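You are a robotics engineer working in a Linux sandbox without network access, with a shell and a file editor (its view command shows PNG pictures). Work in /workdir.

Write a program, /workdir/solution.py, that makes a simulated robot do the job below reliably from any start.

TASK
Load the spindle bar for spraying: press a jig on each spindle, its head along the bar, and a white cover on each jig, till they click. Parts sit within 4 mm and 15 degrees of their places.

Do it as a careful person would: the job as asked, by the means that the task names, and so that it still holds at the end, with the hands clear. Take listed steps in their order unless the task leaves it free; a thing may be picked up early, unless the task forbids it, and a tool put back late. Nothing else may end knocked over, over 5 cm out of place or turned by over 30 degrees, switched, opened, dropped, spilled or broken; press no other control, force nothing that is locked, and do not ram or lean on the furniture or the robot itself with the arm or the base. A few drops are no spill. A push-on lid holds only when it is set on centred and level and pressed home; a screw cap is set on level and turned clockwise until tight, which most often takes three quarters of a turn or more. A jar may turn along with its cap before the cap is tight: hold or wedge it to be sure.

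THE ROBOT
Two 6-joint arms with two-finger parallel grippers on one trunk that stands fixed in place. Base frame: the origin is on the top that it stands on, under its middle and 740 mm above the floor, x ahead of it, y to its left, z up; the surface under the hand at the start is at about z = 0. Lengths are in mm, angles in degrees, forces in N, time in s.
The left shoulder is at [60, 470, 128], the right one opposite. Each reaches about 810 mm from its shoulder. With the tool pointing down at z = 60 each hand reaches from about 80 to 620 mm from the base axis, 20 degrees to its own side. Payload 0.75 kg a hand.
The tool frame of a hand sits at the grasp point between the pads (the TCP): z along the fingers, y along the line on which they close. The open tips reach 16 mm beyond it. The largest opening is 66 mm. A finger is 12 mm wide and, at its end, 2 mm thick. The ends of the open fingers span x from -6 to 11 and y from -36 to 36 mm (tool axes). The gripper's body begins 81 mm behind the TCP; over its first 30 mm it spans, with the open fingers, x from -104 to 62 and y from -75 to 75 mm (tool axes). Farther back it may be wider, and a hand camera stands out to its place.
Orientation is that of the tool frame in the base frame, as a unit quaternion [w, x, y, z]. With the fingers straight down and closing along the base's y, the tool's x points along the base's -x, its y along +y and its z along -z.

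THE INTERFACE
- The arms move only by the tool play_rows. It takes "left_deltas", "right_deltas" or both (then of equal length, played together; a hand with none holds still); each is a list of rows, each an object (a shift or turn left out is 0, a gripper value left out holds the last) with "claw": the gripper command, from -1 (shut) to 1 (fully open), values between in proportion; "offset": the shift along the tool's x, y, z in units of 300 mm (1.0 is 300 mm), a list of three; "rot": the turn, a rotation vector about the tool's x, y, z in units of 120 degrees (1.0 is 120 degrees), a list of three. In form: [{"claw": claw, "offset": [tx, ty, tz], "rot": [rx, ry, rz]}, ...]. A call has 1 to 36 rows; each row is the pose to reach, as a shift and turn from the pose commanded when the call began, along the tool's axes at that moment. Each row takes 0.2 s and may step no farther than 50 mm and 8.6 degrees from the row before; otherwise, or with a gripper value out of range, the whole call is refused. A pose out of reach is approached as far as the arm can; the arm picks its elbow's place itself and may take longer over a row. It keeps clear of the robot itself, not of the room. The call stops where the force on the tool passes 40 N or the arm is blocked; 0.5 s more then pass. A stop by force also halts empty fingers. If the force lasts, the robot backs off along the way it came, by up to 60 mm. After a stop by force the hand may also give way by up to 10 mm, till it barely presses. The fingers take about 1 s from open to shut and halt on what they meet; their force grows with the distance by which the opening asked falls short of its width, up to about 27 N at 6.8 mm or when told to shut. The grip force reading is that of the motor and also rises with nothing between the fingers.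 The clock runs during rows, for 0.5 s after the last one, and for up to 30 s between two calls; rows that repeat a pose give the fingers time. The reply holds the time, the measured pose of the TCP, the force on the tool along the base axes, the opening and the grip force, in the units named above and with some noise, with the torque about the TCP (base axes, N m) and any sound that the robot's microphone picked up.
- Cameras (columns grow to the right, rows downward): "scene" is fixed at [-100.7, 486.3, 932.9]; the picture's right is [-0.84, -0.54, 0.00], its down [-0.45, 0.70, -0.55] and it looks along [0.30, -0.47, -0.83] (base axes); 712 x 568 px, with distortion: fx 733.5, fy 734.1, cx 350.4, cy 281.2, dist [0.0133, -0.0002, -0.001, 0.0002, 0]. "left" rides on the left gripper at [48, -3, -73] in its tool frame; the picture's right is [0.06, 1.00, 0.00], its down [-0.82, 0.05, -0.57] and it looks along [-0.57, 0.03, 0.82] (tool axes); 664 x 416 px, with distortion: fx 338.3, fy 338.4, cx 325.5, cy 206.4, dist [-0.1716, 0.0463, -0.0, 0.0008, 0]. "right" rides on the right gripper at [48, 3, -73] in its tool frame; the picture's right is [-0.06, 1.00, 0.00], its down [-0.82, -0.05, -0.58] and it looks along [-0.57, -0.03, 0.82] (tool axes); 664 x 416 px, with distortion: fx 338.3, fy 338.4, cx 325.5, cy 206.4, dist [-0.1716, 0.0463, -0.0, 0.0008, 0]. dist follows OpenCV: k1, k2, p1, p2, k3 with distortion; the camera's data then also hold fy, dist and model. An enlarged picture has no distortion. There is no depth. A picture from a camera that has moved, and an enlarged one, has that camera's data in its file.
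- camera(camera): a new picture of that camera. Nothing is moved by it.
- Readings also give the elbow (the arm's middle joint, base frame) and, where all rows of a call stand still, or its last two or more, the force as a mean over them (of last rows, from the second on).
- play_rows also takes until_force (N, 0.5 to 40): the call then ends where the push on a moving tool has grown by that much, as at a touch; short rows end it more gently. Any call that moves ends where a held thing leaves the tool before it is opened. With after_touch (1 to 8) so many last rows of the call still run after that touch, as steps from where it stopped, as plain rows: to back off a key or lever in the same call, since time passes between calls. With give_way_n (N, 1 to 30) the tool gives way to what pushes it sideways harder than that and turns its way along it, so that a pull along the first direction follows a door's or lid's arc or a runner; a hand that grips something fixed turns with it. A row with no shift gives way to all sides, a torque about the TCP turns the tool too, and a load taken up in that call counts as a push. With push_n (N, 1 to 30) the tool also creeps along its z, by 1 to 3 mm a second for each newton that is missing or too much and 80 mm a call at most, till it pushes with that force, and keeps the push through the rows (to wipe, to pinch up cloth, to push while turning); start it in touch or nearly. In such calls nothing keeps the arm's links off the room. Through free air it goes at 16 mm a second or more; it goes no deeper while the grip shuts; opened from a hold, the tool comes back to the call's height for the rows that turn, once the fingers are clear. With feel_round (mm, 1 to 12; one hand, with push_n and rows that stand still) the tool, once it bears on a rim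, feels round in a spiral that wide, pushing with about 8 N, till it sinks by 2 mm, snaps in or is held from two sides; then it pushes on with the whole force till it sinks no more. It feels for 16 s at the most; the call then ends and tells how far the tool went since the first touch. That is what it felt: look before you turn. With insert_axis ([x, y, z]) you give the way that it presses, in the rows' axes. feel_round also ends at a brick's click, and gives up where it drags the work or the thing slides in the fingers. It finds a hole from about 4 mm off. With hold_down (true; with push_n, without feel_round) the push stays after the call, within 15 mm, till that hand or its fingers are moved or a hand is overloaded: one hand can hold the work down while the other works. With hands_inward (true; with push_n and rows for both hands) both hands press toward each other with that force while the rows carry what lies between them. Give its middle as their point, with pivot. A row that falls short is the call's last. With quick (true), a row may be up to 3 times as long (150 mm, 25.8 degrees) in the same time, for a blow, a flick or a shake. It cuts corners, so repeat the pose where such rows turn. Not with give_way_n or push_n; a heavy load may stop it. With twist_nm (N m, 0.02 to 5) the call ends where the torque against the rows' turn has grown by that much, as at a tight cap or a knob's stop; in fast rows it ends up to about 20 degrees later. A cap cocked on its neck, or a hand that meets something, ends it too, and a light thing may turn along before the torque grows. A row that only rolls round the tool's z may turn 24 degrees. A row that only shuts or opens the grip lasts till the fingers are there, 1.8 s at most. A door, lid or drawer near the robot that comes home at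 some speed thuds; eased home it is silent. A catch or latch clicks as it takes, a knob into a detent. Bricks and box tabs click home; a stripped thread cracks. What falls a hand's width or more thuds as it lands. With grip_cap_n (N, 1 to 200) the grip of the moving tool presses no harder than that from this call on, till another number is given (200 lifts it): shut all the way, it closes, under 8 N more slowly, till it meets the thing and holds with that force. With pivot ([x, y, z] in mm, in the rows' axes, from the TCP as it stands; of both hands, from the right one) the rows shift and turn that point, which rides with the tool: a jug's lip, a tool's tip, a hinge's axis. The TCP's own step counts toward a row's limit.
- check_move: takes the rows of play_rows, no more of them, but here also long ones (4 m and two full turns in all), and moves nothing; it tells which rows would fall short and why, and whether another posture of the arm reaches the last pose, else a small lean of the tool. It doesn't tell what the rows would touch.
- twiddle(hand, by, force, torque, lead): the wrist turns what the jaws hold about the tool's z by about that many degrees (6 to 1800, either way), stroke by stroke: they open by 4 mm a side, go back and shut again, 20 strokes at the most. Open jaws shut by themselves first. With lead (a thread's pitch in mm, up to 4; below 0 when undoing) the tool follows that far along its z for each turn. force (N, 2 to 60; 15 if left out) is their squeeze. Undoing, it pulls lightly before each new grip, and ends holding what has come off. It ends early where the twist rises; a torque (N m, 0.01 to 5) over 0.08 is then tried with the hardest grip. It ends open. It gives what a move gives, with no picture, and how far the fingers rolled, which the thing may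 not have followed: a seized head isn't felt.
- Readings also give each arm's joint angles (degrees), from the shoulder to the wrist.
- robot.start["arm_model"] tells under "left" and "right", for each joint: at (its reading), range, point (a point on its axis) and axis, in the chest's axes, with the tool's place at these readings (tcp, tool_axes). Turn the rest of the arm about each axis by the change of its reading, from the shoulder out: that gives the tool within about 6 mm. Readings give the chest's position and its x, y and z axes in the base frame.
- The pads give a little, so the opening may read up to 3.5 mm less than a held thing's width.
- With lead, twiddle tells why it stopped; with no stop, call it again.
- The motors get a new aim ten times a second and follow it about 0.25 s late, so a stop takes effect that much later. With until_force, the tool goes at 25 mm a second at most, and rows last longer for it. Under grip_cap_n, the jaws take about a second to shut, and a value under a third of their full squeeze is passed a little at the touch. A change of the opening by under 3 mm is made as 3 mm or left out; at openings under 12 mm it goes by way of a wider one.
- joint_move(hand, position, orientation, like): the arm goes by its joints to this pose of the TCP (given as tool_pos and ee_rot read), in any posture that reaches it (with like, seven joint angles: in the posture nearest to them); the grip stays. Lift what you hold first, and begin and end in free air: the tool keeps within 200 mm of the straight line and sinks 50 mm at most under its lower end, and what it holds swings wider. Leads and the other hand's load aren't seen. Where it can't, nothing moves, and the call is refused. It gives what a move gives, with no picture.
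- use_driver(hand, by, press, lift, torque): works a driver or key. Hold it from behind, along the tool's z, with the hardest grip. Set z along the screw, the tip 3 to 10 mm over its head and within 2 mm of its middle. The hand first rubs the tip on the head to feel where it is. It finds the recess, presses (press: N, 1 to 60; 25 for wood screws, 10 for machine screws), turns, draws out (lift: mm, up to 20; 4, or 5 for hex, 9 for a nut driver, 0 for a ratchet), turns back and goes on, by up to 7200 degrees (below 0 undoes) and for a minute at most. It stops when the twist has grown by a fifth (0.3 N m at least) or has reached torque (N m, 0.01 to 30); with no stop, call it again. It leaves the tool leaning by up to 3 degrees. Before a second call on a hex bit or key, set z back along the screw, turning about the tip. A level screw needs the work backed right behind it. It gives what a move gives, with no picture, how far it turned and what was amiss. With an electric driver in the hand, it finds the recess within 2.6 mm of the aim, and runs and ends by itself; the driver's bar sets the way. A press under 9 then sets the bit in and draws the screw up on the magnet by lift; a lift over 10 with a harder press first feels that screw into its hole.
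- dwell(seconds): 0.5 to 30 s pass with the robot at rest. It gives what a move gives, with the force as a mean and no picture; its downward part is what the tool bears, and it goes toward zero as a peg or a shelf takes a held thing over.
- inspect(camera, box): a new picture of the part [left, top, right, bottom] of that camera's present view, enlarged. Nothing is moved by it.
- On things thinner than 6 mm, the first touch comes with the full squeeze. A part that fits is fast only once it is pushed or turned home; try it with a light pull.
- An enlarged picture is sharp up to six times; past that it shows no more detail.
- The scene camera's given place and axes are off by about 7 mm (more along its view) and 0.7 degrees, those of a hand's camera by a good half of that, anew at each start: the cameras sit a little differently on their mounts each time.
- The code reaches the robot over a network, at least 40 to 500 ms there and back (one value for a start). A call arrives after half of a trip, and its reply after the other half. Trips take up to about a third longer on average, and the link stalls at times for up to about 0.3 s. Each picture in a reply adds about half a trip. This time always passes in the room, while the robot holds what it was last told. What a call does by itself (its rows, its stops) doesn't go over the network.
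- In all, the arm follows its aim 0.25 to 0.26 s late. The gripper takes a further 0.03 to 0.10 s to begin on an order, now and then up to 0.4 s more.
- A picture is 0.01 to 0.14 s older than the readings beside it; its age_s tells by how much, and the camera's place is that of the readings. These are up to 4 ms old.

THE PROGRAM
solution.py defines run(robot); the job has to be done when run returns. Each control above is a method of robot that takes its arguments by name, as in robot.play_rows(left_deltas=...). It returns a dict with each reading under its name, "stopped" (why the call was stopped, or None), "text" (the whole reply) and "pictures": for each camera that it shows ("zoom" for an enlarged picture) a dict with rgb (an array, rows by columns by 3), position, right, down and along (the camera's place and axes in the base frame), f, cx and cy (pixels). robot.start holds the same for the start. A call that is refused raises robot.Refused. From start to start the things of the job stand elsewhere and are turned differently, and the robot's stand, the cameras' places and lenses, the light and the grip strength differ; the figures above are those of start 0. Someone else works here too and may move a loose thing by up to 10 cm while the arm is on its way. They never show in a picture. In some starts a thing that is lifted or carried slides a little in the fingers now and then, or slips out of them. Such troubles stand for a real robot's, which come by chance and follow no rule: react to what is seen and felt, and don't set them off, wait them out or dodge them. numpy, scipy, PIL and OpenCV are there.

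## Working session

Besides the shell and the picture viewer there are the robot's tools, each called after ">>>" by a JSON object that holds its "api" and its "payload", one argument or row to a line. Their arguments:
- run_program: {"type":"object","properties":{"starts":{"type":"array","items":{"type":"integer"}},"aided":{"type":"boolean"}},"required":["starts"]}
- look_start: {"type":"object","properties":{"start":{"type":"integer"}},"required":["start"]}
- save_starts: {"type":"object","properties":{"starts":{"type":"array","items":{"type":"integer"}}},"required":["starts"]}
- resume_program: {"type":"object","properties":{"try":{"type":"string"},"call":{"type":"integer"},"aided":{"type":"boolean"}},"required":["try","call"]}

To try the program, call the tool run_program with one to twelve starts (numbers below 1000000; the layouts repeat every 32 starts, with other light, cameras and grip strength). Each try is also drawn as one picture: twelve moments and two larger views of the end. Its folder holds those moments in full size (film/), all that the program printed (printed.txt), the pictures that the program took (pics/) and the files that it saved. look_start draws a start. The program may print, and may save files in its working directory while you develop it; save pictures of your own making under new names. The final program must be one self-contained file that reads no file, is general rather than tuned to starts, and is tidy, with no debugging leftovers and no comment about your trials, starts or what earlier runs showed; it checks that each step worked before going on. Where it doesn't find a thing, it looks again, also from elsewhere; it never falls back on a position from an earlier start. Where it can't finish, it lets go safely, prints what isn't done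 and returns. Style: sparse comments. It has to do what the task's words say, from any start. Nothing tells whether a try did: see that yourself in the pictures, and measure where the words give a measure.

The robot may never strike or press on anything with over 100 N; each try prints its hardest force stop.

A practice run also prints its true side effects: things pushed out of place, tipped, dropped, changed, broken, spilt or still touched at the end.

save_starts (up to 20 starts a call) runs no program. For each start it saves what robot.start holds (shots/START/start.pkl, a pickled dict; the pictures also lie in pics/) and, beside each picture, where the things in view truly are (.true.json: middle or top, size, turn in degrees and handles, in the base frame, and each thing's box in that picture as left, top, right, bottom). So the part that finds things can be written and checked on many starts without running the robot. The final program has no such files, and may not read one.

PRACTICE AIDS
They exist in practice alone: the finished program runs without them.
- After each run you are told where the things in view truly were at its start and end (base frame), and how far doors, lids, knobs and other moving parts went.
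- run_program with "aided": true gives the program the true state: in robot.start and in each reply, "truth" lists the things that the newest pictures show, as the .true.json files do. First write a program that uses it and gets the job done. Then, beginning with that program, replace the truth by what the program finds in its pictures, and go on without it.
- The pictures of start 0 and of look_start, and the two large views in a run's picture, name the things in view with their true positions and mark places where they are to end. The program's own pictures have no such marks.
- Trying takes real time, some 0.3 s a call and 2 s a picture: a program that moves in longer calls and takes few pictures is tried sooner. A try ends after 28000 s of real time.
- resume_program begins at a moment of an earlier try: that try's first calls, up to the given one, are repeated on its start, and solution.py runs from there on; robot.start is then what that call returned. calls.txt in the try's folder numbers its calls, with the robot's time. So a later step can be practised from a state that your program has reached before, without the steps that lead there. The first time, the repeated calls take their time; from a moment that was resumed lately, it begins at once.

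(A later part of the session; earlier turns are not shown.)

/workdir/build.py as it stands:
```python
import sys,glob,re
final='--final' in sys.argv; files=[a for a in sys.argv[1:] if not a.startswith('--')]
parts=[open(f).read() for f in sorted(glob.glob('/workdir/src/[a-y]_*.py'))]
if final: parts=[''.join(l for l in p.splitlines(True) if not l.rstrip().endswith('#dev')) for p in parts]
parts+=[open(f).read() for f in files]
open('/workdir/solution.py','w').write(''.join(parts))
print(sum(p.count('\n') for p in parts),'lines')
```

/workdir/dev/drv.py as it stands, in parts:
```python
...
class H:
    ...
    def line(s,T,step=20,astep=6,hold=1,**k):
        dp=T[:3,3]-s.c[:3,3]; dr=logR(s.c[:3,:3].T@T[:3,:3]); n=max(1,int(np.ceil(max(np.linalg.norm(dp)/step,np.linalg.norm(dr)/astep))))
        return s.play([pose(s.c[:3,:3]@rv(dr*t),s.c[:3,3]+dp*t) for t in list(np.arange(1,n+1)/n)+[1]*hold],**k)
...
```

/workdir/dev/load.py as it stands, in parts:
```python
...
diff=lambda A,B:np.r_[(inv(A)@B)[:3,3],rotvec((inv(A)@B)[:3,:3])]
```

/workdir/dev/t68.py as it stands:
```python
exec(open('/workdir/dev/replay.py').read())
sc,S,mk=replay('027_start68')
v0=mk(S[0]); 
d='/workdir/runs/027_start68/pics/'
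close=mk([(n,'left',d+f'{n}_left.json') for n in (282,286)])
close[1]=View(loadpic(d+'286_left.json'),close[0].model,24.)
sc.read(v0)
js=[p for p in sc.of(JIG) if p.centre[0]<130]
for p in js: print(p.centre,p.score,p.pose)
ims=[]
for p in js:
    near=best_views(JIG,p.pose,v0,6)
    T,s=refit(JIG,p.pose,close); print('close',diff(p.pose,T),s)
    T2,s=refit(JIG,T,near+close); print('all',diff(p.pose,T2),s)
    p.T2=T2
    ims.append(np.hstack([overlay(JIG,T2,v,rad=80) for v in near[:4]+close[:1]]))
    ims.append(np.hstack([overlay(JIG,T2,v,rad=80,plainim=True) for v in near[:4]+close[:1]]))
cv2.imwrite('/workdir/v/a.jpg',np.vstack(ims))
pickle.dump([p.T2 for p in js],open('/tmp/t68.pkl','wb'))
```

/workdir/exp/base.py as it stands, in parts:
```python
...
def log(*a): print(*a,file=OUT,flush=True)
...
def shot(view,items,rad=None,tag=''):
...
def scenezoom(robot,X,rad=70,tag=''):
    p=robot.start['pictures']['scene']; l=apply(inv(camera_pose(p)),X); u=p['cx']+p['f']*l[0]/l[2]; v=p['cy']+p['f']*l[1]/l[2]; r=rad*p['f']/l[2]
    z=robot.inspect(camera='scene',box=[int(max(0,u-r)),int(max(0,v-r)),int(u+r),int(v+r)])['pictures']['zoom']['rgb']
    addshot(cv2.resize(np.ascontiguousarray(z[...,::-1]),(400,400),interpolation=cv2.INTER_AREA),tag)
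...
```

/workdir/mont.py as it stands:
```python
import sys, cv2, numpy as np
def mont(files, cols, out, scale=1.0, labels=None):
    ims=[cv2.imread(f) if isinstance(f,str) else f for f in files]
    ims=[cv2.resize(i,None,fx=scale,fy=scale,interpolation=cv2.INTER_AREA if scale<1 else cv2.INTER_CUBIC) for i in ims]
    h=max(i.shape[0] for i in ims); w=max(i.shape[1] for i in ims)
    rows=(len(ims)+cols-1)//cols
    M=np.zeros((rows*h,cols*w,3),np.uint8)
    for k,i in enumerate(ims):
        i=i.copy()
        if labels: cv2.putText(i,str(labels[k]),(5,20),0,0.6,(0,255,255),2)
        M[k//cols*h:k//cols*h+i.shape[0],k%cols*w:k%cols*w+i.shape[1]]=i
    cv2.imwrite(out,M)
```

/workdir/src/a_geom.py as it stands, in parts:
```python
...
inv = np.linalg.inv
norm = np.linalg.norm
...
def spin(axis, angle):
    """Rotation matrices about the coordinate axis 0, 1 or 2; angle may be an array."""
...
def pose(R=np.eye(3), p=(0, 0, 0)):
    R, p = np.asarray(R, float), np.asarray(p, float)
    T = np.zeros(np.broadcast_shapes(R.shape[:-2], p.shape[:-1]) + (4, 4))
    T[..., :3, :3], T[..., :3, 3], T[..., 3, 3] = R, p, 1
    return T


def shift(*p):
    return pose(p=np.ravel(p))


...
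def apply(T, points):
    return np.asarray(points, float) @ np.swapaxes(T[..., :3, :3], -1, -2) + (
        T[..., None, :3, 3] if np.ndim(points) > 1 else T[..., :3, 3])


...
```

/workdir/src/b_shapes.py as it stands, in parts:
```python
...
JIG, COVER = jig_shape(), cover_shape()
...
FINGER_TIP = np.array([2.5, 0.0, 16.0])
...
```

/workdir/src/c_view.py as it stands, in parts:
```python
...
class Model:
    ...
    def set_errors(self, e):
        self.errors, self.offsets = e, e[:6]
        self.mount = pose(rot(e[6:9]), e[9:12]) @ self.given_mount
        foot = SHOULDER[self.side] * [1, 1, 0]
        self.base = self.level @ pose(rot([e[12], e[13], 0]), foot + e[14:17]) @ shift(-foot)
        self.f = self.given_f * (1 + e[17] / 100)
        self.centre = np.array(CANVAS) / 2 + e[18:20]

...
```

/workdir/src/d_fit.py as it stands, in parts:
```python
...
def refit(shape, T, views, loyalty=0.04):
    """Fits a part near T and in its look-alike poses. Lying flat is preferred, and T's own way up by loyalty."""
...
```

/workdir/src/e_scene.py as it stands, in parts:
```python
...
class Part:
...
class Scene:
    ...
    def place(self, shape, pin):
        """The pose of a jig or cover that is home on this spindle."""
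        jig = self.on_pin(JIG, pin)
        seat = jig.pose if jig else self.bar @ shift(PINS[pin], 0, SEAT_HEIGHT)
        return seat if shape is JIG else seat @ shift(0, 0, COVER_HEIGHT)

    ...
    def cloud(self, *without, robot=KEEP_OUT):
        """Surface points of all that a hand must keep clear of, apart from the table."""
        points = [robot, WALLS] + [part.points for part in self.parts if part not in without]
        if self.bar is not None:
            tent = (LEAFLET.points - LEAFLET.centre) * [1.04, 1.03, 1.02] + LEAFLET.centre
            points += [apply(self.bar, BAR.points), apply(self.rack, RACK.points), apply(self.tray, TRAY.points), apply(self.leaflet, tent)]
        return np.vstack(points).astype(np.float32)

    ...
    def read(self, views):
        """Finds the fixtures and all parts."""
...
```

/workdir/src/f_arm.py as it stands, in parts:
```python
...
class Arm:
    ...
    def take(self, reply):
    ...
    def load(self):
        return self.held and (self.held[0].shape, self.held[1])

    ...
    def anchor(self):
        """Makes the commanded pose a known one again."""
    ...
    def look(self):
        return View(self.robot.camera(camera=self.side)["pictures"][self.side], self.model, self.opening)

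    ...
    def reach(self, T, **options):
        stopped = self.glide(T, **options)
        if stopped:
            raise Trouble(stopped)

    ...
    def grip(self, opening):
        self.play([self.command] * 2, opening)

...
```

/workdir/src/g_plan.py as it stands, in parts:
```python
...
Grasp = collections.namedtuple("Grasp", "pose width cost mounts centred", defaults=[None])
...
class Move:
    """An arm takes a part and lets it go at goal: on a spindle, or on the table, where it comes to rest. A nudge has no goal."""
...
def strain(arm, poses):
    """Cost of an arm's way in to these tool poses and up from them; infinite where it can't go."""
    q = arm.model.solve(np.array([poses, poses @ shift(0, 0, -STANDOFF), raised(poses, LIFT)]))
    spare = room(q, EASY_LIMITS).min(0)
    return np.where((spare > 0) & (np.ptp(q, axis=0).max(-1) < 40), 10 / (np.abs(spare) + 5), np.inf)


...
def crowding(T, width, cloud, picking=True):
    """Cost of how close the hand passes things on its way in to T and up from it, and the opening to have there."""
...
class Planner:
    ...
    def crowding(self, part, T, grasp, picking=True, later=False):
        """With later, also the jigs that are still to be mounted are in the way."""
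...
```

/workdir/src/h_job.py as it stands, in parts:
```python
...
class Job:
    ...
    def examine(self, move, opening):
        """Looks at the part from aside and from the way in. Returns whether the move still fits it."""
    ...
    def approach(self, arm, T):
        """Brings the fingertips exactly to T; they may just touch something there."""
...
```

```bash
cd /workdir && cat dev/replay.py; cat dev/plansim.py | head -60; cat runs/027_start68/log.txt | cut -c1-220 | tail -70; cat runs/027_start68/printed.txt | tail -20
```

```text
exec(open('/workdir/dev/load.py').read())
from PIL import Image
def pics(run):
    out=[]
    for f in glob.glob(f'/workdir/runs/{run}/pics/*.json'):
        n,side=os.path.basename(f)[:-5].split('_')[:2]
        if side in SIDES and int(n): out.append((int(n),side,f))
    return sorted(out)
def loadpic(f):
    p=json.load(open(f)); p['rgb']=np.array(Image.open(f[:-5]+'.png').convert('RGB')); return p
def groups(run):
    P=pics(run); G=[[P[0]]]
    for a,b in zip(P,P[1:]):
        if b[0]-a[0]<=3 or (b[0]-a[0]<=5 and len(G[-1])>8): G[-1].append(b)
        else: G.append([b])
    return [g for g in G if len(g)>15]
def surveys(run):
    P=pics(run); out=[]; k=1
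    while k<len(P):
        if P[k][1]=='right' and P[k-1][1]=='left' and k>=11 and all(p[1]=='left' for p in P[k-11:k]) and all(p[1]=='right' for p in P[k:k+11]) and P[k+10][0]-P[k-11][0]<75:
            out.append([p for p in P[max(0,k-13):k] if p[1]=='left']+[p for p in P[k:k+13] if p[1]=='right']); k+=12
        k+=1
    return out
def replay(run):
    s=int(run.split('start')[1]); start=startof(s) if os.path.exists(f'/workdir/shots/{s}') else None
    if start is None:
        start=dict(startof(s%32)); start['pictures']={x:loadpic(f'/workdir/runs/{run}/pics/000_{x}.json') for x in SIDES}
    models={x:Model(x,start) for x in SIDES}; S=surveys(run)
    mk=lambda L:[View(loadpic(f),models[x],66.) for n,x,f in L]
    f=f'/tmp/rep_{run}.pkl'; sc=Scene()
    if not os.path.exists(f):
        v0=mk(S[0]); calibrate(list(models.values()),v0); sc.read(v0); level=sc.level()
        pickle.dump((level,[m.errors for m in models.values()],(sc.bar,sc.rack,sc.tray,sc.leaflet)),open(f,'wb'))
    level,errors,(sc.bar,sc.rack,sc.tray,sc.leaflet)=pickle.load(open(f,'rb')); sc.parts=[]
    for m,e in zip(models.values(),errors): m.level=level; m.set_errors(e)
    return sc,S,mk
log=lambda *a:None
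diff=lambda A,B:np.r_[(inv(A)@B)[:3,3],rotvec((inv(A)@B)[:3,:3])]
exec(open('/workdir/dev/load.py').read())
def cached(s):
    c=pickle.load(open(f'/workdir/cache/{s}.pkl','rb')); scene=Scene(); rob=types.SimpleNamespace(start=startof(s))
    arms=[Arm(rob,x,scene) for x in SIDES]
    scene.bar,scene.rack,scene.tray,scene.leaflet=c['fix']; scene.parts=[Part(JIG if j else COVER,T,sc) for (j,T),sc in zip(c['parts'],c['scores'])]
    for a in arms: a.model.level=c['level']; a.model.set_errors(c['errors'][a.side])
    for p in scene.parts: p.lay()
    return scene,arms
def gname(T): return f"tip{np.round(apply(T,FINGER_TIP)).astype(int)} a{np.round(T[:3,2],1)} x{np.round(T[:3,0],1)}"
def _go(self,*corners,opening=None):
    self.q=corners[-1]; self.opening=opening or self.opening
Arm.go=_go
def act(m,arms,scene):
    bad=[]; arm=m.arm
    def tr(a,q,o,tag):
        try: a.travel(q,o,bool(tag)); return True
        except NoWay:
            if tag: bad.append(tag); a.q=q
    for a in arms:
        if a is not arm and np.abs(a.q-PARK).max()>5: tr(a,PARK,None,'park')
    T=m.part.pose@m.grasp.pose; o=crowding(T,m.grasp.width,scene.cloud(m.part))[1]
    if not any(tr(arm,arm.model.solve(T@pose(spin(2,r),(0,0,-b))),66,None) for b in (80,55) for r in sorted((-90,90,-55,55),key=lambda r:abs(arm.model.solve(T)[5]-r)-3*abs(r))): bad.append('aside')
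    tr(arm,arm.model.solve(T@shift(0,0,-STANDOFF)),o,'in')
    if m.goal is None: return bad
    arm.q=arm.model.solve(raised(T,LIFT)); arm.opening=m.grasp.width; arm.held=m.part,inv(m.grasp.pose)
    tr(arm,arm.model.solve(raised(m.goal,LIFT+5)@m.grasp.pose),None,'carry'); arm.held=None
    arm.q=arm.model.solve(m.goal@m.grasp.pose@shift(0,0,-STANDOFF)); arm.opening=m.grasp.width+(26 if m.pin is None else 12)
    return bad
if __name__=='__main__':
  for s in map(int,sys.argv[2:]):
    scene,arms=cached(s); out=[]; T0=time.time()
    for a in arms:
        try: a.park()
        except NoWay: out.append('!!PARK')
    for it in range(40):
        if not scene.open_pins(COVER): break
        t=time.time(); m=next_move(scene,arms)
        if m.part is None: out.append('STUCK'+str([('JC'[p.shape is COVER],p.centre.round().astype(int).tolist()) for p in scene.parts if p.pin is None])); break
        k='JC'[m.part.shape is COVER]; pick=crowding(m.part.pose@m.grasp.pose,m.grasp.width,scene.cloud(m.part)); bad=act(m,arms,scene)
        if sys.argv[1]=="v": print(s,k,m.grasp.width,m.arm.side[0],m.part.centre.round(),'->',m.pin if m.rest is None else (m.rest[:2,3].round(),'N' if m.goal is None else m.goal[2,2].round(2)),f'{m.cost:.1f} pick {pick[0]:.1f}',gname(m.grasp.pose),f'{time.time()-t:.1f}s',bad)
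        out.append(f"{k}{("n" if m.grasp.centred else "sh"[m.grasp.width in (28.5,31.1)]) if m.pin is None else m.pin}:{m.cost:.0f}"+(f'({pick[0]:.0f})' if pick[0]>6 else '')+''.join('!'+b for b in bad))
        m.part.pose=m.goal if m.rest is None else m.rest; m.part.pin=m.pin; m.part.moves+=1; m.part.score=1
    print(s,len(out),' '.join(out),f'{time.time()-T0:.0f}s',flush=True)
[20] in hand [-0.1  0.1  0.3 -0.9 -0.   2. ] 0.78 0.78 10.9
[21] down [ 0.3 -0.1 -1.1 -0.3  0.2 -0. ] [ 0.6  0.4 -3. ] 2.2 4.2
MOVE left jig [360.  360.   10.5] 4 0.6 tip[ 0  6 23] a[ 0.   0.9 -0.5] x[-0.  -0.5 -0.9] 24.0 381.0
 examine 2 [ 0.4 -1.2 -2.  -0.2 -0.5 -0.2] [ 0.  -1.3  0.5 -1.6 -0.1 -0.3] 0.77
[22][23] grasp [ 0.4  0.1  0.4  0.1  0.2 -0.1] [-0.2 -1.4  2. ] opening 10.6 12 [-0.1  0.3  0.9 -0.1  0.1 -0. ] [ 1.2 -2.3  4.9]
 in hand [-0.5  1.7  0.8  1.6  0.2  0.8] 0.77 0.77 10.6
[24] in hand [-0.   0.4 -0.1  0.2  0.1  1. ] 0.78 0.78 10.6
[25] in hand [-0.   0.4  0.   0.2  0.   0.2] 0.81 0.81 10.6
[26] target [0. 0. 0.] 0.0
   above [-0.1  0.  37.9 -0.3 -0.   0.2] F [ 0.1 -0.4 -3.9]
   in [-0.4  0.4 22.2  0.1 -0.  -0.1] F [ 0.7 -1.5  1.9]
   down [-0.4  0.2  1.9  0.1  0.2 -0. ] F [0.5 0.8 4.5]
   F 4 [-0.2  1.6 10.2] -0.1
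   F 8 [-0.6  0.6 14.2] -0.2
   F 12 [-0.8  1.9 18.5] -0.3
   !! left ['heard: snap'] None 426.7
   F 16 [-0.8  1.5 20.2] -1.3
   pushed [-0.6  0.4  0.7 -0.1  0.2 -0.4] F [ 1.  -0.8 -1. ]
 seat True [-0.6 -0.3  0.2 -1.8  0.1 -1.7] 0.81
[27]MOVE left jig [112.5 134.    9. ] 5 17.1 tip[ 0 -2 25] a[ 0.  -0.9 -0.5] x[ 0.   0.5 -0.9] 24.0 431.2
 examine 2 [ 0.5  6.   0.4  3.2 -0.3 -0.3] [ 0.1 -1.  -0.1 -0.6  0.2  0.9] 0.76
[28][29] grasp [-0.2 -0.7 -0.6  0.1 -0.   0.1] [-0.3  3.2  1.7] opening 10.6 12 [ 3.8 -0.4 -0.4 -0.1  0.6  0.4] [-0.3  3.2  3.9]
  leave [-1.   0.   0.3] 30.6
 in hand [ 0.1  1.3 -0.7 -0.1 -0.3 -0.8] 0.78 0.78 10.6
[30]   !! left [] stopped in row 15 (left hand): the force on the tool passed its limit at 43 N (the readings are from after the stop); the commanded pose is now the measured one 467.0
TROUBLE Trouble stopped in row 15 (left hand): the force on the tool passed its limit at 43 N (the readings are from after the stop); the commanded pose is now the measured one
 REPLAN 5 0.5
 in hand [ 0.7  1.9 -1.1  2.4 -2.   2.4] 0.89 0.89 10.8
[31] in hand [-0.1  0.4  0.   0.4  0.2  1.2] 0.88 0.88 10.8
[32] target [ 0. -0.  0.] 0.0
   above [ 0.2 -0.8 37.  -0.1  0.1  0.1] F [-0.7  3.4  0.4]
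   in [ 0.7 -1.7 20.9 -0.1  0.1  0.1] F [ 1.3 -1.2  1.8]
   down [ 0.7 -1.4  1.7 -0.5 -0.6 -0.1] F [0.4 0.6 6. ]
   F 4 [1.7 0.5 7.5] -0.2
   F 8 [ 0.7  2.  14.1] -0.3
   F 12 [ 0.8  1.2 17.4] -0.4
   !! left ['heard: snap'] None 497.8
   F 16 [ 2.7  0.4 19.2] -0.8
   pushed [ 1.2 -1.8  1.  -0.3 -0.8 -0.5] F [ 0.5 -0.1 -0.1]
 seat True [ 0.5 -1.4  0.1 -0.2 -0.3  0.6] 0.81
[33]   !! left ['heard: pop'] None 506.4
  spindle 0 [  -4.1   -2.7   -2.1   -4.8    2.3 -179.4] 0.1 [ 5.7  1.1 20.3 -2.7 -2.9  5.8] 0.04
  spindle 1 [ 0.2  0.2 -1.1  0.2 -0.2  1.3] 0.55 [ 1.9 -0.6 -7.7 -6.7  2.1  1.4] 0.37
  spindle 2 [ 0.1 -0.  -1.   0.1 -0.2 -4. ] 0.59 [ 2.8  0.1 -5.9 -9.   2.2 -4.4] 0.44
  TURN 2 -0.0 -4.0
  spindle 3 [ 0.1  0.2 -0.7  0.2 -0.  -1.7] 0.58 [ 1.1  0.  -5.7 -8.9  0.8 -2.4] 0.45
  spindle 4 [-0.1  0.3 -0.6 -0.3  0.1 -2.2] 0.53 [ 1.9 -0.  -5.4  6.4  2.6  0.8] 0.34
  spindle 5 [  1.4   1.   -1.4  -2.4  -0.8 179.4] 0.31 [-4.7  1.7  1.7 -9.6  4.  -1.8] 0.25
SURVEY 26 j30.58 j10.55 j20.59 j40.53 j[384, 223, 88]0.51 j50.31 c[113, -103, 12]0.81 c[291, -24, 12]0.81 c[70, -224, 12]0.78 c[156, -293, 12]0.78 c[361, -305, 12]0.73 c[319, 77, 12]0.73
  spindle 0 [  -2.3   -3.3   -0.2   -7.5   -0.9 -179.5] 0.05 [ 2.1 -1.  20.  -3.4  1.8  7.2] 0.02
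  spindle 1 [ 0.1  0.1 -1.1  0.1 -0.1  1.2] 0.57 [ 2.9 -1.3 -7.  -0.8  0.5  0.7] 0.4
  spindle 2 [ 0.1 -0.  -1.1 -0.2 -0.1 -0.8] 0.55 [ 1.7  0.1 -5.9 -9.2  0.8 -1.4] 0.39
  spindle 3 [-0.  -0.  -0.9 -0.1 -0.1 -1.3] 0.53 [ 1.1 -1.3 -6.8 -3.2  0.4 -2.2] 0.37
  spindle 4 [-1.  -0.1 -0.2 -0.4  0.5 -2.5] 0.54 [-1.6 -0.5 -6.1  1.4 -1.1 -0. ] 0.32
  spindle 5 [ 0.2  0.3 -2.4 -0.   0.2 -3.4] 0.3 [ 1.2  2.7  1.2 -0.6 -1.5  3.7] 0.22
SURVEY 26 j30.53 j10.57 j20.55 j40.54 j[385, 223, 88]0.52 j50.30 c[156, -293, 12]0.80 c[361, -306, 12]0.77 c[291, -24, 12]0.77 c[113, -103, 12]0.77 c[319, 77, 12]0.73 c[69, -224, 12]0.72
  spindle 0 [ -0.3  -3.8   1.3   0.3   3.7 179.1] 0.11 [  4.1  -1.9  -0.6 -12.1   4.1  -0.6] 0.0
  spindle 1 [ 0.   0.  -1.7  0.3  0.2  0.8] 0.56 [ 0.1 -0.2 -6.7 -9.4 -0.2  1.1] 0.42
  spindle 2 [ 0.1  0.1 -1.3  0.3  0.  -0.1] 0.56 [ 2.9 -0.4 -6.6 -8.4  0.9 -0.3] 0.47
  spindle 3 [-0.1  0.  -0.4  0.1 -0.2 -1.5] 0.53 [ -1.4   0.6  -4.5 -10.1   2.6  -3. ] 0.45
  spindle 4 [-0.2 -0.4 -0.1 -0.5  0.  -3. ] 0.49 [-3.8 -1.3  0.5 15.4  1.4 -1.3] 0.36
  spindle 5 [  1.2   0.7  -0.4  -1.7   0.  172.4] 0.36 [ -5.    0.9  -2.2 -10.4   1.1  -2.6] 0.26
SURVEY 25 j30.53 j10.56 j20.56 j40.49 j50.36 c[156, -294, 12]0.78 c[291, -24, 12]0.78 c[113, -103, 12]0.77 c[361, -305, 12]0.77 c[69, -224, 12]0.75 c[319, 77, 12]0.73
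  spindle 0 [-1.7 -4.2 -0.7 -3.2  5.  -0.8] 0.01 [-0.4 -1.7  1.8  9.2 -2.2 -0.2] 0.0
  spindle 1 [ 0.1  0.1 -0.9 -0.1 -0.   1. ] 0.57 [ 4.4 -1.  -4.5  3.  -5.  -0.9] 0.31
  spindle 2 [-0.2 -0.1 -0.8 -0.1  0.1 -0.6] 0.58 [ 0.9  0.3 -5.9 -9.5  0.9 -0.9] 0.46
  spindle 3 [-0.1  0.  -0.4  0.  -0.2 -1.8] 0.54 [ 2.3  0.2 -5.4 -9.   1.2 -1.8] 0.46
  spindle 4 [ 0.   0.  -0.4 -0.1  0.2 -2.9] 0.51 [ 2.5  1.3 -2.9 -6.3 -3.7  1.6] 0.27
  spindle 5 [-0.9  0.3 -2.9  0.5  1.  -5.1] 0.29 [ 1.4  0.1 -0.8  2.6 -1.  -1.5] 0.14
SURVEY 26 j30.54 j10.57 j20.58 j40.51 j[385, 222, 87]0.50 j50.29 c[156, -294, 12]0.79 c[361, -305, 12]0.78 c[112, -103, 12]0.78 c[291, -24, 12]0.77 c[69, -224, 12]0.75 c[319, 77, 12]0.70
Trouble: stopped in row 15 (left hand): the force on the tool passed its limit at 43 N (the readings are from after the stop); the commanded pose is now the measured one
Not done: jig on spindle 1, cover on spindle 1, cover on spindle 2, cover on spindle 3, cover on spindle 4, cover on spindle 5, cover on spindle 6
```

```bash
cd /workdir && cp old/src_spread/*.py src/ && python dev/t68.py 2>&1 | tail -30
```

```text
[112.45 133.97  10.  ] 0.40733620692962025 [[ -0.89   0.01  -0.46 135.46]
 [ -0.46  -0.01   0.89  89.58]
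 [  0.     1.     0.01   9.4 ]
 [  0.     0.     0.     1.  ]]
close [ 0.54  3.06  0.15  0.83 -0.32 -0.88] 0.7176506699440545
all [ 0.12  1.28  0.35  0.03 -0.08 -0.42] 0.506327931562359
```

View /workdir/v/a.jpg

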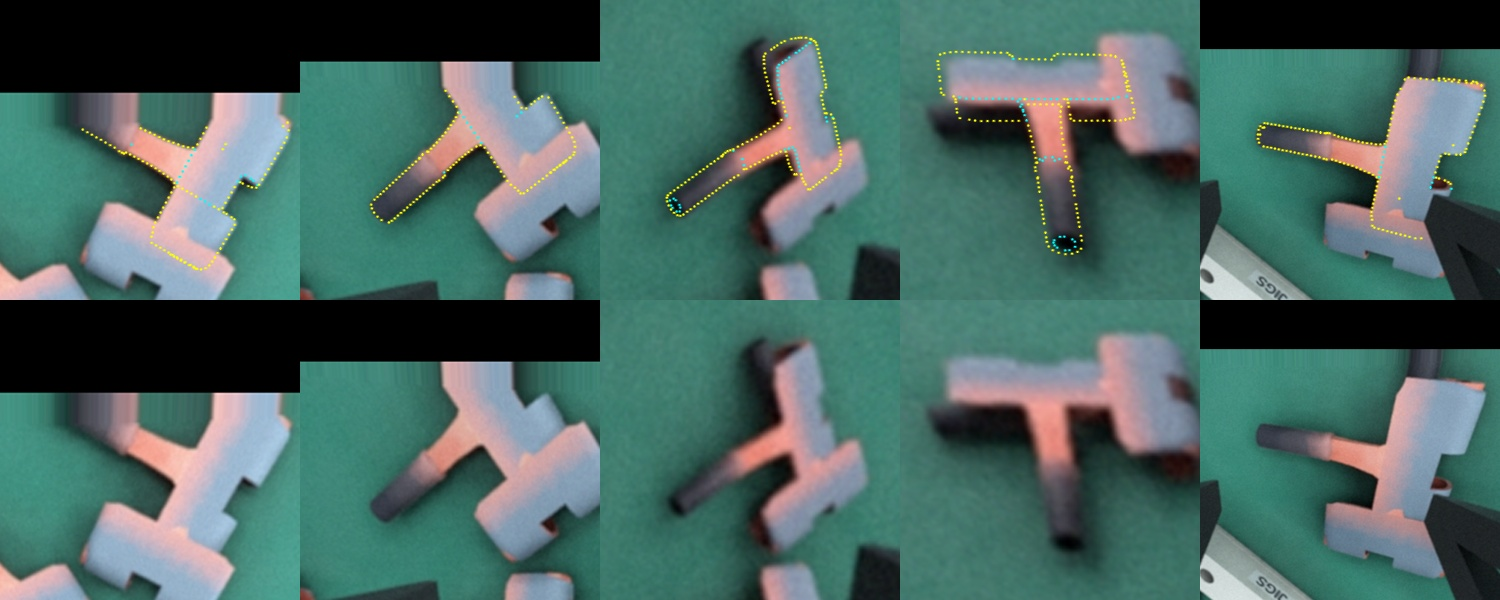

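```bash
cd /workdir && diff old/src_035 old/src_tip; cat dev/t68c.py; cat dev/load.py
```

```text
diff old/src_035/e_scene.py old/src_tip/e_scene.py
16a17
> WAYS_UP = np.vstack([UP] + [spin(2, range(0, 360, 45)) @ spin(1, tilt) @ UP for tilt in (25, 50, 75)])
27a29
>         self.tangled = False    # whether a part that isn't found may be caught in it
44a47,51
>     def is_caught(self, points):
>         """Whether every steep way up takes it through these points of other parts."""
>         paths = WAYS_UP[WAYS_UP[:, 2] > 0.5, None, None] * np.arange(4, 34, 3)[:, None, None]
>         return (self.shape.distance(apply(inv(self.pose), points - paths)) < 1.2).sum(2).max(1).min() > 4
> 
56a64
>         self.misses = 0         # in how many surveys running a jig wasn't found
158a167,175
>     def suspect_tangle(self):
>         """A jig that isn't found may be caught in the one that is seen worst; a mounted one is suspected last."""
>         self.misses = self.misses + 1 if len(self.of(JIG)) < 6 else 0
>         hosts = [jig for jig in self.of(JIG) if jig.pin is None and jig.score < PLAIN]
>         hosts = hosts or [jig for jig in self.of(JIG) if self.misses > 2 and jig is self.topmost(jig.pin)]
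>         if hosts and 0 < self.misses < 8:
>             host = min(hosts, key=lambda jig: jig.score)
>             host.tangled, host.pin, host.home = True, None, False
> 
180a198
>         self.suspect_tangle()
diff old/src_035/f_arm.py old/src_tip/f_arm.py
18d17
< WAYS_UP = np.vstack([UP] + [spin(2, range(0, 360, 45)) @ spin(1, tilt) @ UP for tilt in (25, 50, 75)])
diff old/src_035/h_job.py old/src_tip/h_job.py
107a108,129
>         others = [other.points for other in self.scene.loose if other is not part and norm(other.centre - part.centre) < 110]
>         points = np.vstack(others or [[part.centre + 100 * UP]])
>         if part.tangled or part.is_caught(points):
>             self.tip_out(arm, apply(inv(part.pose), points)[:, 0].mean() > 0)
> 
>     def tip_out(self, arm, forward):
>         """Turns the held part on end, both ways, low over free table: what has caught in it slides out."""
>         part, in_hand = arm.held
>         part.tangled, self.in_doubt = False, True
>         cloud = self.scene.cloud(part)
>         space = cKDTree(cloud[:, :2]).query(SPOTS[:, :2, 3], distance_upper_bound=90)[0]
>         for tilt in (80, -80) if forward else (-80, 80):
>             poses = SPOTS @ pose(spin(1, tilt), (0, 0, 105)) @ shift(0, 0, 16 - part.shape.high[2]) @ inv(in_hand)
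>             costs = strain(arm, poses) + np.abs(arm.model.solve(poses) - arm.q).sum(1) / 40 - np.minimum(space, 90) / 5
>             costs[table_clearance(poses, arm.opening) < 10] = np.inf
>             index, _ = cheapest(costs, lambda k: crowding(poses[k], arm.opening, cloud, False)[0], 100)
>             log(' TIP', tilt, index and SPOTS[index][:2, 3], index and costs[index], index and space[index], index and arm.model.solve(poses[index]), arm.q)  #dev
>             if index is not None:
>                 with contextlib.suppress(NoWay):
>                     arm.travel(arm.model.solve(poses[index]))
>                     arm.reach(raised(poses[index], LIFT), learn=False)
>                     scenezoom(arm.robot, apply(arm.tool @ in_hand, [0, 0, 70]) - 50 * UP, 170, 'tip')  #dev
exec(open('/workdir/dev/replay.py').read())
sc,S,mk=replay('027_start68')
vs=sum([mk(s) for s in S[1:3]],[])
seat=sc.place(JIG,5)
A,s=best_fit(JIG,[seat@pose(spin(2,a),(0,0,2)) for a in range(0,360,30)],vs); print('A',s,diff(seat,A))
V=Volume(vs,(300,130,20),(500,330,190))
blobs=ndimage.uniform_filter(V.colours[ORANGE],3)
seeds=np.argwhere(blobs>0.4); seeds=seeds[JIG.distance(apply(inv(A),V.centres(seeds)))>2]; seeds=seeds[V.centres(seeds)[:,1]>185]; print(len(seeds))
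template=[(p-JIG.anchor,w) for p,w in JIG.template]
G=[T@shift(-JIG.anchor) for T in V.search(template,seeds[::max(1,len(seeds)//700)],ROTATIONS,40)]
near=best_views(JIG,A,vs,12)
R=sorted([fit(JIG,g,near) for g in G],key=lambda r:-r[1])
R=[r for r in R if overlap(JIG,A,r[0])<0.4]
for T,s in R[:6]: print(round(s,2),apply(T,JIG.centre),diff(A,T))
B=R[0][0]; pickle.dump((A,B),open('/tmp/AB.pkl','wb'))
pick=[]
for v in near:
    if all(norm(v.eye-w.eye)>60 for w in pick): pick.append(v)
ims=[overlay(JIG,B,v,rad=75,size=375) for v in pick[:4]]
def draw(A,B,R):
    im=np.full((375,375,3),255,np.uint8)
    P=[(apply(inv(A)@T,JIG.points),c) for T,c in ((A,(200,80,0)),(B,(0,0,220)))]
    allp=[(p,c) for pts,c in P for p in (pts-[0,0,75])@R.T]
    for p,c in sorted(allp,key=lambda x:x[0][2]): cv2.circle(im,(int(187+3*p[0]),int(187-3*p[1])),2,c,-1)
    return im
views3=[np.array([[1,0,0],[0,0,1],[0,-1,0]]),np.array([[0,1,0],[0,0,1],[1,0,0]]),np.eye(3),np.array([[-1,0,0],[0,0,1],[0,1,0]])]
cv2.imwrite('/workdir/v/a.jpg',np.vstack([np.hstack(ims),np.hstack([draw(A,B,R) for R in views3])]))
d=JIG.distance(apply(inv(A)@B,JIG.points)); print(JIG.points[d<1.2].round(0).tolist()); print(apply(inv(A)@B,JIG.points[d<1.2]).round(0).tolist())
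import pickle,time,sys,glob,json,os
for _f in sorted(glob.glob('/workdir/src/[a-y]_*.py')): exec(compile(open(_f).read(),_f,'exec'))
np.set_printoptions(precision=2,suppress=True,linewidth=200)
sys.path.insert(0,'/workdir')
from mont import mont
def startof(s): return pickle.load(open(f'/workdir/shots/{s}/start.pkl','rb'))
def survey(path):
    start,log=pickle.load(open(path+'/log.pkl','rb'))
    models={s:Model(s,start) for s in SIDES}
    views=[View(p,models[s],o) for s,p,o,t in log]
    return start,log,models,views
def bgr(a): return np.ascontiguousarray(a[...,::-1])
def surveyed(s):
    path=sorted(glob.glob(f'/workdir/runs/00[89]_start{s}')+glob.glob(f'/workdir/runs/01[67]_start{s}'))[-1]
    start,log,models,views=survey(path)
    if os.path.exists(path+'/cal.pkl'):
        for m,e in zip(models.values(),pickle.load(open(path+'/cal.pkl','rb'))): m.set_errors(e)
        for v in views: v.locate()
    else:
        n=calibrate(list(models.values()),views); print(s,'calibrated',n)
        pickle.dump([m.errors for m in models.values()],open(path+'/cal.pkl','wb'))
    truth={}
    for *_,t in log:
        for o in t or []: truth[(o['name'],*np.round(o['centre']))]=o
    return models,views,list(truth.values())
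STARTS=[0,1,2,5,7,8,13,14,20,25,27]
def overlay(shape,T,view,rad=None,size=300,others=(),plainim=False):
    c=view.project(apply(T,shape.centre)); d=norm(view.eye-apply(T,shape.centre)); r=(rad or shape.radius*1.1)*view.model.f/d; k=size/(2*r)
    M=np.array([[k,0,size/2-k*c[0]],[0,k,size/2-k*c[1]]])
    im=cv2.warpAffine(bgr(view.rgb),M,(size,size),flags=cv2.INTER_CUBIC)
    if plainim: return im
    for sh,TT in [(shape,T),*others]:
        at,n,al,outer=outline(sh,TT,view,600)
        for p,o in zip(view.project(at)@M[:,:2].T+M[:,2],outer): cv2.circle(im,(int(p[0]*16),int(p[1]*16)),10,(0,255,255) if o else (255,255,0),-1,cv2.LINE_AA,4)
    return im
def volume(s,views):
    f=f'/tmp/vol{s}.pkl'
    if os.path.exists(f): return pickle.load(open(f,'rb'))
    V=Volume(views,WORK_LOW,WORK_HIGH); pickle.dump(V,open(f,'wb')); return V
import types
def zoomviews(path='/workdir/runs/006_start2',s=2):
    models,_,truth=surveyed(s); out={}
    L=[e for e in pickle.load(open(path+'/log.pkl','rb')) if e[0]=='pic']
    for k,e in enumerate(L):
        if e[2] is None: 
            base=View(e[3],models[e[1]],66.); continue
        p=e[3]; v=View.__new__(View); v.rgb=p['rgb']
        v.pose=base.pose@inv(camera_pose(L[k-1][3]))@camera_pose(p); v.eye=v.pose[:3,3]; v.from_base=inv(v.pose)
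        v.model=types.SimpleNamespace(f=p['f']*base.model.f/base.model.given_f,centre=np.array([p['cx'],p['cy']]))
        yy,xx=np.mgrid[:v.rgb.shape[0],:v.rgb.shape[1]]
        P=apply(v.pose,np.c_[(np.c_[xx.ravel(),yy.ravel()]-v.model.centre)/v.model.f*100,np.full(xx.size,100)])
        v.free=base.shows(base.project(P)).reshape(xx.shape).astype(np.uint8); out[k]=v
    return out
log=lambda *a:None
diff=lambda A,B:np.r_[(inv(A)@B)[:3,3],rotvec((inv(A)@B)[:3,:3])]
```

```bash
cd /workdir && cat > dev/t68d.py <<'E'
exec(open('/workdir/dev/plansim.py').read().split("if __name__")[0])
A=pickle.load(open('/workdir/exp/t68.pkl','rb'))[0]
c=pickle.load(open('/workdir/cache/4.pkl','rb'))
for (j,T),s in zip(c['parts'],c['scores']): print(j,apply(T,(JIG if j else COVER).centre),round(s,2))
B=[T for j,T in c['parts'] if j and norm(apply(T,JIG.centre)-[107,160,9])<8][0]
A0=[T for j,T in c['parts'] if j and norm(apply(T,JIG.centre)-[112,134,9])<12][0]
print(diff(A,B),diff(A,A0))
def draw(A,B,R):
    im=np.full((500,500,3),255,np.uint8)
    P=[(apply(inv(A)@T,JIG.points),c) for T,c in ((A,(200,80,0)),(B,(0,0,220)))]
    allp=[(p,c) for pts,c in P for p in (pts-[0,0,65])@R.T]
    for p,c in sorted(allp,key=lambda x:x[0][2]): cv2.circle(im,(int(250+3.5*p[0]),int(250-3.5*p[1])),1,c,-1)
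    for k in range(-7,8): cv2.line(im,(250+35*k,490),(250+35*k,499),(0,0,0))
    return im
views3=[np.array([[1,0,0],[0,0,1],[0,-1,0]]),np.array([[0,1,0],[0,0,1],[1,0,0]]),np.eye(3)]
cv2.imwrite('/workdir/v/a.jpg',np.hstack([draw(A,B,R) for R in views3]))
E
python dev/t68d.py
```

```text
True [145.22 -12.82   8.66] 0.57
True [205.84 130.07  18.4 ] 0.52
True [444.92 363.14   6.91] 0.51
True [107.24 159.58   9.26] 0.43
True [113.38 133.76  11.65] 0.43
True [410.78 168.87  43.77] 0.4
False [292.12 -24.46  12.45] 0.85
False [ 361.53 -305.55   10.96] 0.84
False [  70.29 -224.3    12.8 ] 0.82
False [ 156.61 -293.77   11.36] 0.81
False [ 113.58 -103.51   13.06] 0.81
False [319.86  76.63  12.36] 0.79
[ 42.67  -5.42  72.19  -2.58 -87.    -3.  ] [-1.41  2.83 -0.88  2.78  0.69  1.47]
```

View /workdir/v/a.jpg

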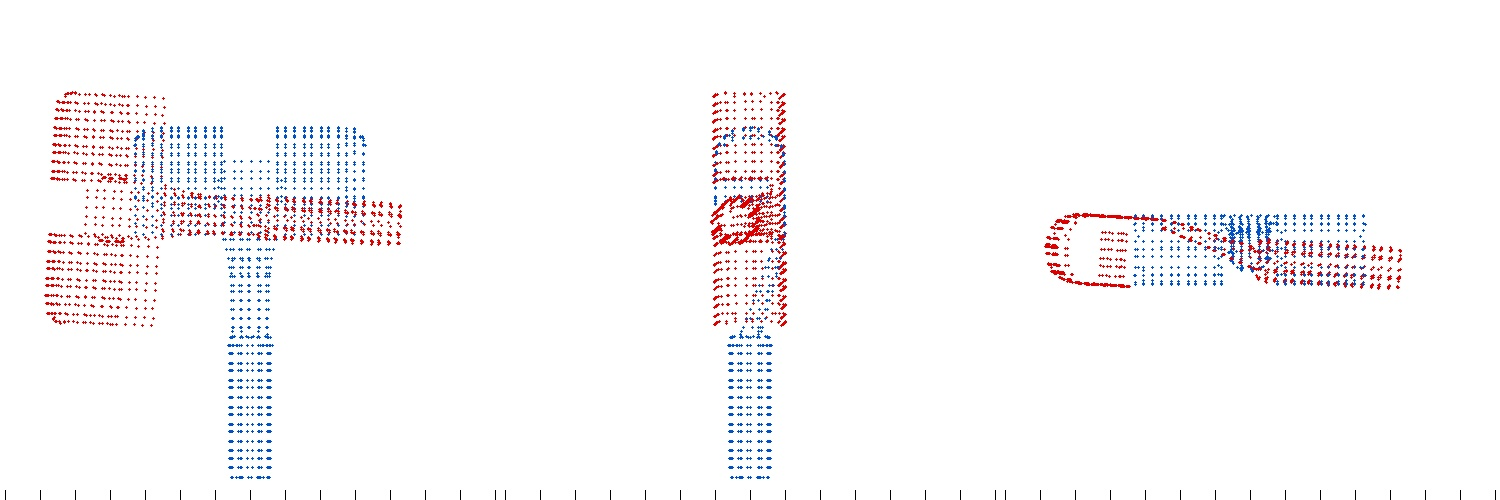

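```bash
cd /workdir && sed -n 236,246p runs/027_start68/calls.txt | cut -c1-200; cat > exp/spread1.py <<'E'

def run(robot):
    true = pickle.load(open('/workdir/shots/68/start.pkl','rb'))
    level,errors,fix = pickle.load(open('/workdir/exp/rep68.pkl','rb'))
    now = robot.start; robot.start = dict(true); job = Job(robot); scene = job.scene
    scene.bar,scene.rack,scene.tray,scene.leaflet = fix
    for a,e in zip(job.arms,errors):
        a.model.level=level; a.model.set_errors(e); a.take(now); a.command=a.q
    arm = job.arms[0]
    A = pickle.load(open('/workdir/exp/t68.pkl','rb'))[0]
    part = Part(JIG, A, 1)
    scene.parts=[Part(JIG, scene.place(JIG,k), 1, k) for k in (1,2,3,4)]
    for p in scene.parts: p.home=True
    c=pickle.load(open('/workdir/cache/4.pkl','rb'))
    scene.parts+=[part]+[Part(JIG if j else COVER,T,1) for j,T in c['parts'] if not j or norm(apply(T,JIG.centre)-[107,160,9])<8]
    other=[p for p in scene.loose if p.shape is JIG and p is not part][0]
    arm.anchor()
    p=apply(A,[-16.5,0,55]); p[2]=7
    yaw=np.degrees(np.arctan2(A[1,0],A[0,0]))
    poses=np.array([pose(spin(2,y)@spin(1,180),p)@shift(-FINGER_TIP) for y in (yaw+90,yaw-90)])
    log(strain(arm,poses),[crowding(T,54,scene.cloud(part,other)) for T in poses])
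    T=poses[strain(arm,poses).argmin()]
    move=Move(0,arm,part,Grasp(inv(A)@T,0,0,False))
    log(job.examine(move,0))
    T=part.pose@move.grasp.pose
    v=arm.look(); log(refit(JIG,other.pose,[v]))
    for back in (16,0):
        job.approach(arm,T@shift(0,0,-back))
    log(diff(T,arm.tool),arm.force)
    shot(arm.look(),[(JIG,part.pose)],rad=90,tag='in')
    for o in (15,30,45,66):
        arm.grip(o); log(o,arm.opening,diff(T,arm.tool),arm.force,arm.reply['left_finger_force'])
        shot(arm.look(),[(JIG,part.pose)],rad=120,tag='open')
    arm.grip(40)
    arm.reach(T@shift(0,0,-70),learn=False)
    shot(arm.look(),[(JIG,part.pose)],rad=120,tag='after')
    scenezoom(robot,part.centre,120)
E
python build.py exp/base.py exp/spread1.py
```

```text
236 423.9 s play_rows
237 425.3 s play_rows
238 426.7 s play_rows
239 427.8 s joint_move
240 429.2 s play_rows
241 431.2 s play_rows
242 431.6 s camera
243 435.5 s play_rows
244 435.9 s camera
245 439.9 s play_rows
246 443.9 s play_rows
2079 lines
```

>>> {"api": "resume_program", "payload": {
  "try": "027_start68",
  "call": 241
}}

```text
start 68: the program ran to its end; ended at 473 s after 22 calls; force stops 1, the hardest at 40 N; side effects: ld jig is still touched; picture: runs/037_start68/film.png
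truly, at the start (base frame, mm): clean jig middle [409.0, 169.0, 47.0], turned -92.0 degrees; clean jig middle [106.0, 164.0, 9.0], turned 119.0 degrees; clean jig middle [113.0, 137.0, 11.0], turned -153.0 degrees; clean jig middle [205.0, 134.0, 19.0], turned 173.0 degrees; clean jig middle [144.0, -9.0, 8.0], turned 91.0 degrees; clean jig middle [443.0, 365.0, 8.0], turned -64.0 degrees; bare cover middle [319.0, 80.0, 12.0], turned -168.0 degrees; bare cover middle [360.0, -303.0, 12.0], turned -35.0 degrees; bare cover middle [112.0, -100.0, 12.0], turned 119.0 degrees; bare cover middle [291.0, -21.0, 12.0], turned -96.0 degrees; bare cover middle [155.0, -291.0, 12.0], turned -64.0 degrees; supply blister tray middle [235.0, -170.0, 8.0], turned -90.0 degrees; leaflet middle [522.0, -35.0, 133.0], turned -92.0 degrees
truly, at the end (base frame, mm): clean jig middle [385.0, 135.0, 86.0], turned -92.0 degrees; clean jig middle [110.0, 181.0, 63.0], turned 149.0 degrees; clean jig middle [82.0, 159.0, 70.0], turned 157.0 degrees; clean jig middle [385.0, -45.0, 86.0], turned 86.0 degrees; clean jig middle [385.0, -135.0, 86.0], turned 91.0 degrees; clean jig middle [385.0, 45.0, 86.0], turned 88.0 degrees; bare cover middle [319.0, 80.0, 12.0], turned -168.0 degrees; bare cover middle [360.0, -303.0, 12.0], turned -35.0 degrees; bare cover middle [69.0, -222.0, 12.0], turned 110.0 degrees; bare cover middle [112.0, -100.0, 12.0], turned 119.0 degrees; bare cover middle [291.0, -21.0, 12.0], turned -96.0 degrees; bare cover middle [155.0, -291.0, 12.0], turned -64.0 degrees; supply blister tray middle [235.0, -170.0, 8.0], turned -90.0 degrees; leaflet middle [522.0, -35.0, 133.0], turned -92.0 degrees
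```

```bash
cd /workdir && cat runs/037_start68/log.txt | cut -c1-250; cat sh.py; python sh.py 037/68:0-8
```

```text
[0.3 inf] [(0.0, 66.0), (0.0, 66.0)]
 examine 2 [-0.2  0.7 -0.   0.  -0.2 -0.8] [ 0.2  0.6 -0.3  1.1  0.   0.3] 0.71
[0][1]True
(array([[ -0.5,   0. ,   0.8,  65.1],
       [  0.8,  -0.2,   0.5, 131.5],
       [  0.1,   1. ,   0.1,   7.1],
       [  0. ,   0. ,   0. ,   1. ]]), 0.4222767989870806)
[-0.4  0.7 -0.3 -0.1 -0.2  0. ] [ 0.  -2.2  2.7]
[2]15 9.2 [ 0.7 -3.2  0.1 -0.1 -0.2  1.1] [-2.1  1.4  5.6] 0.1
[3]30 15.4 [ 0.4 -4.  -0.2 -0.1 -0.4  1. ] [-2.3  0.6  6.9] 0.1
[4]45 17.8 [-0.5 -3.9 -0.6  0.  -0.4  0.7] [-2.3 -0.9  8.7] 0.1
[5]   !! left ['heard: thud'] stopped in row 1 (left hand): the force on the tool passed its limit at 40 N (the readings are from after the stop); the commanded pose is now the measured one 467.0
66 41.2 [ -7.2  -6.1 -12.7   1.2  -2.4  -0.3] [ 1.1  2.7 10.7] 0.1
[6][7]
import sys,cv2,numpy as np
ims=[]
for a in sys.argv[1:]:
    d,ks=a.split(':'); r,s=d.split('/')
    for k in ks.split(','):
        for n in (range(int(k.split('-')[0]),int(k.split('-')[1])+1) if '-' in k else [int(k)]):
            im=cv2.imread(f'/workdir/runs/{int(r):03d}_start{s}/shot{n:03d}.jpg'); im=cv2.resize(im,(300,300),interpolation=cv2.INTER_AREA); cv2.putText(im,d,(4,294),0,.5,(0,0,255),2); ims.append(im)
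ims+=[ims[0]*0]*(-len(ims)%5)
cv2.imwrite('/workdir/v/a.jpg',np.vstack([np.hstack(ims[k:k+5]) for k in range(0,len(ims),5)]))
```

View /workdir/v/a.jpg

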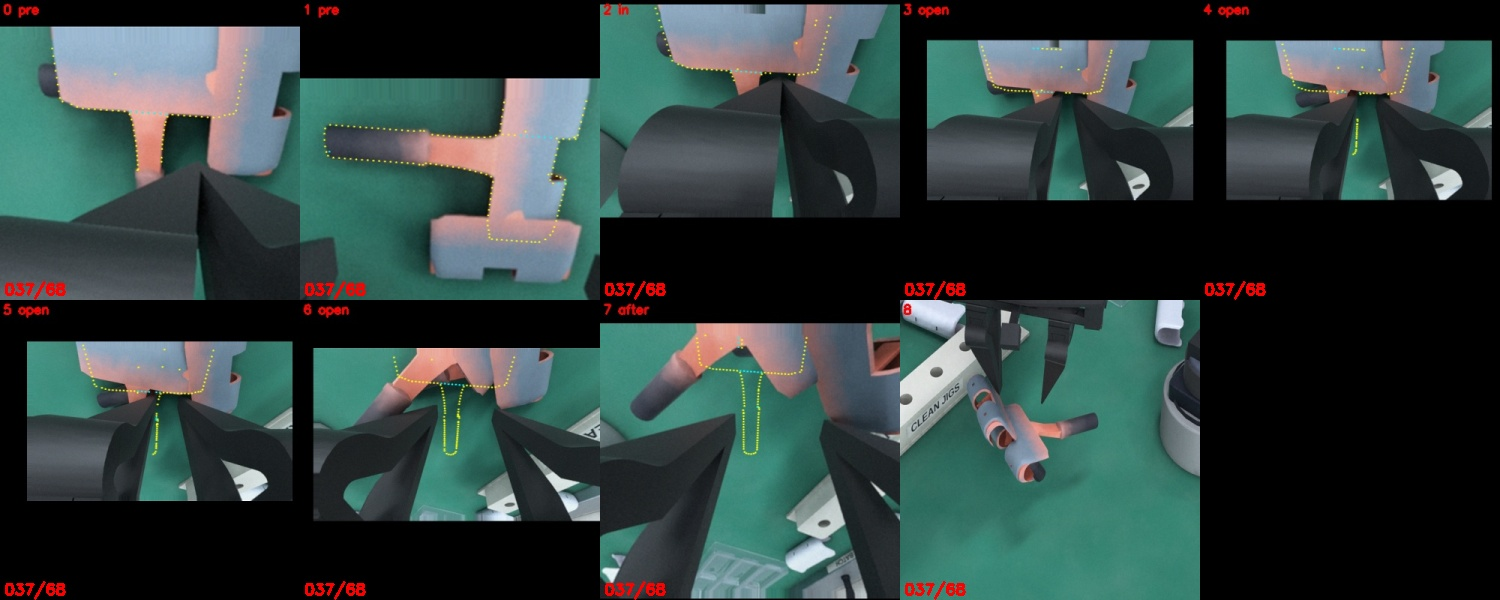

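```bash
cd /workdir && ls runs/037_start68/pics | tail -8; python - <<'E'
import cv2,glob,numpy as np
fs=sorted(glob.glob('/workdir/runs/037_start68/pics/*.png'))
print(fs)
a=[cv2.imread(f) for f in fs[-4:]]
ims=[cv2.resize(x[:208,166:498],(664,416),interpolation=cv2.INTER_CUBIC) for x in a[:3]]
z=a[3]; h,w=z.shape[:2]; z=z[int(h*.15):int(h*.65),int(w*.1):int(w*.9)]
ims.append(cv2.resize(z,(664,416),interpolation=cv2.INTER_CUBIC))
cv2.imwrite('/workdir/v/a.jpg',np.vstack([np.hstack(ims[:2]),np.hstack(ims[2:])]))
E
```

```text
296_left.json
296_left.png
298_left.json
298_left.png
302_left.json
302_left.png
303_zoom.json
303_zoom.png
['/workdir/runs/037_start68/pics/283_left.png', '/workdir/runs/037_start68/pics/285_left.png', '/workdir/runs/037_start68/pics/286_left.png', '/workdir/runs/037_start68/pics/289_left.png', '/workdir/runs/037_start68/pics/291_left.png', '/workdir/runs/037_start68/pics/294_left.png', '/workdir/runs/037_start68/pics/296_left.png', '/workdir/runs/037_start68/pics/298_left.png', '/workdir/runs/037_start68/pics/302_left.png', '/workdir/runs/037_start68/pics/303_zoom.png']
```

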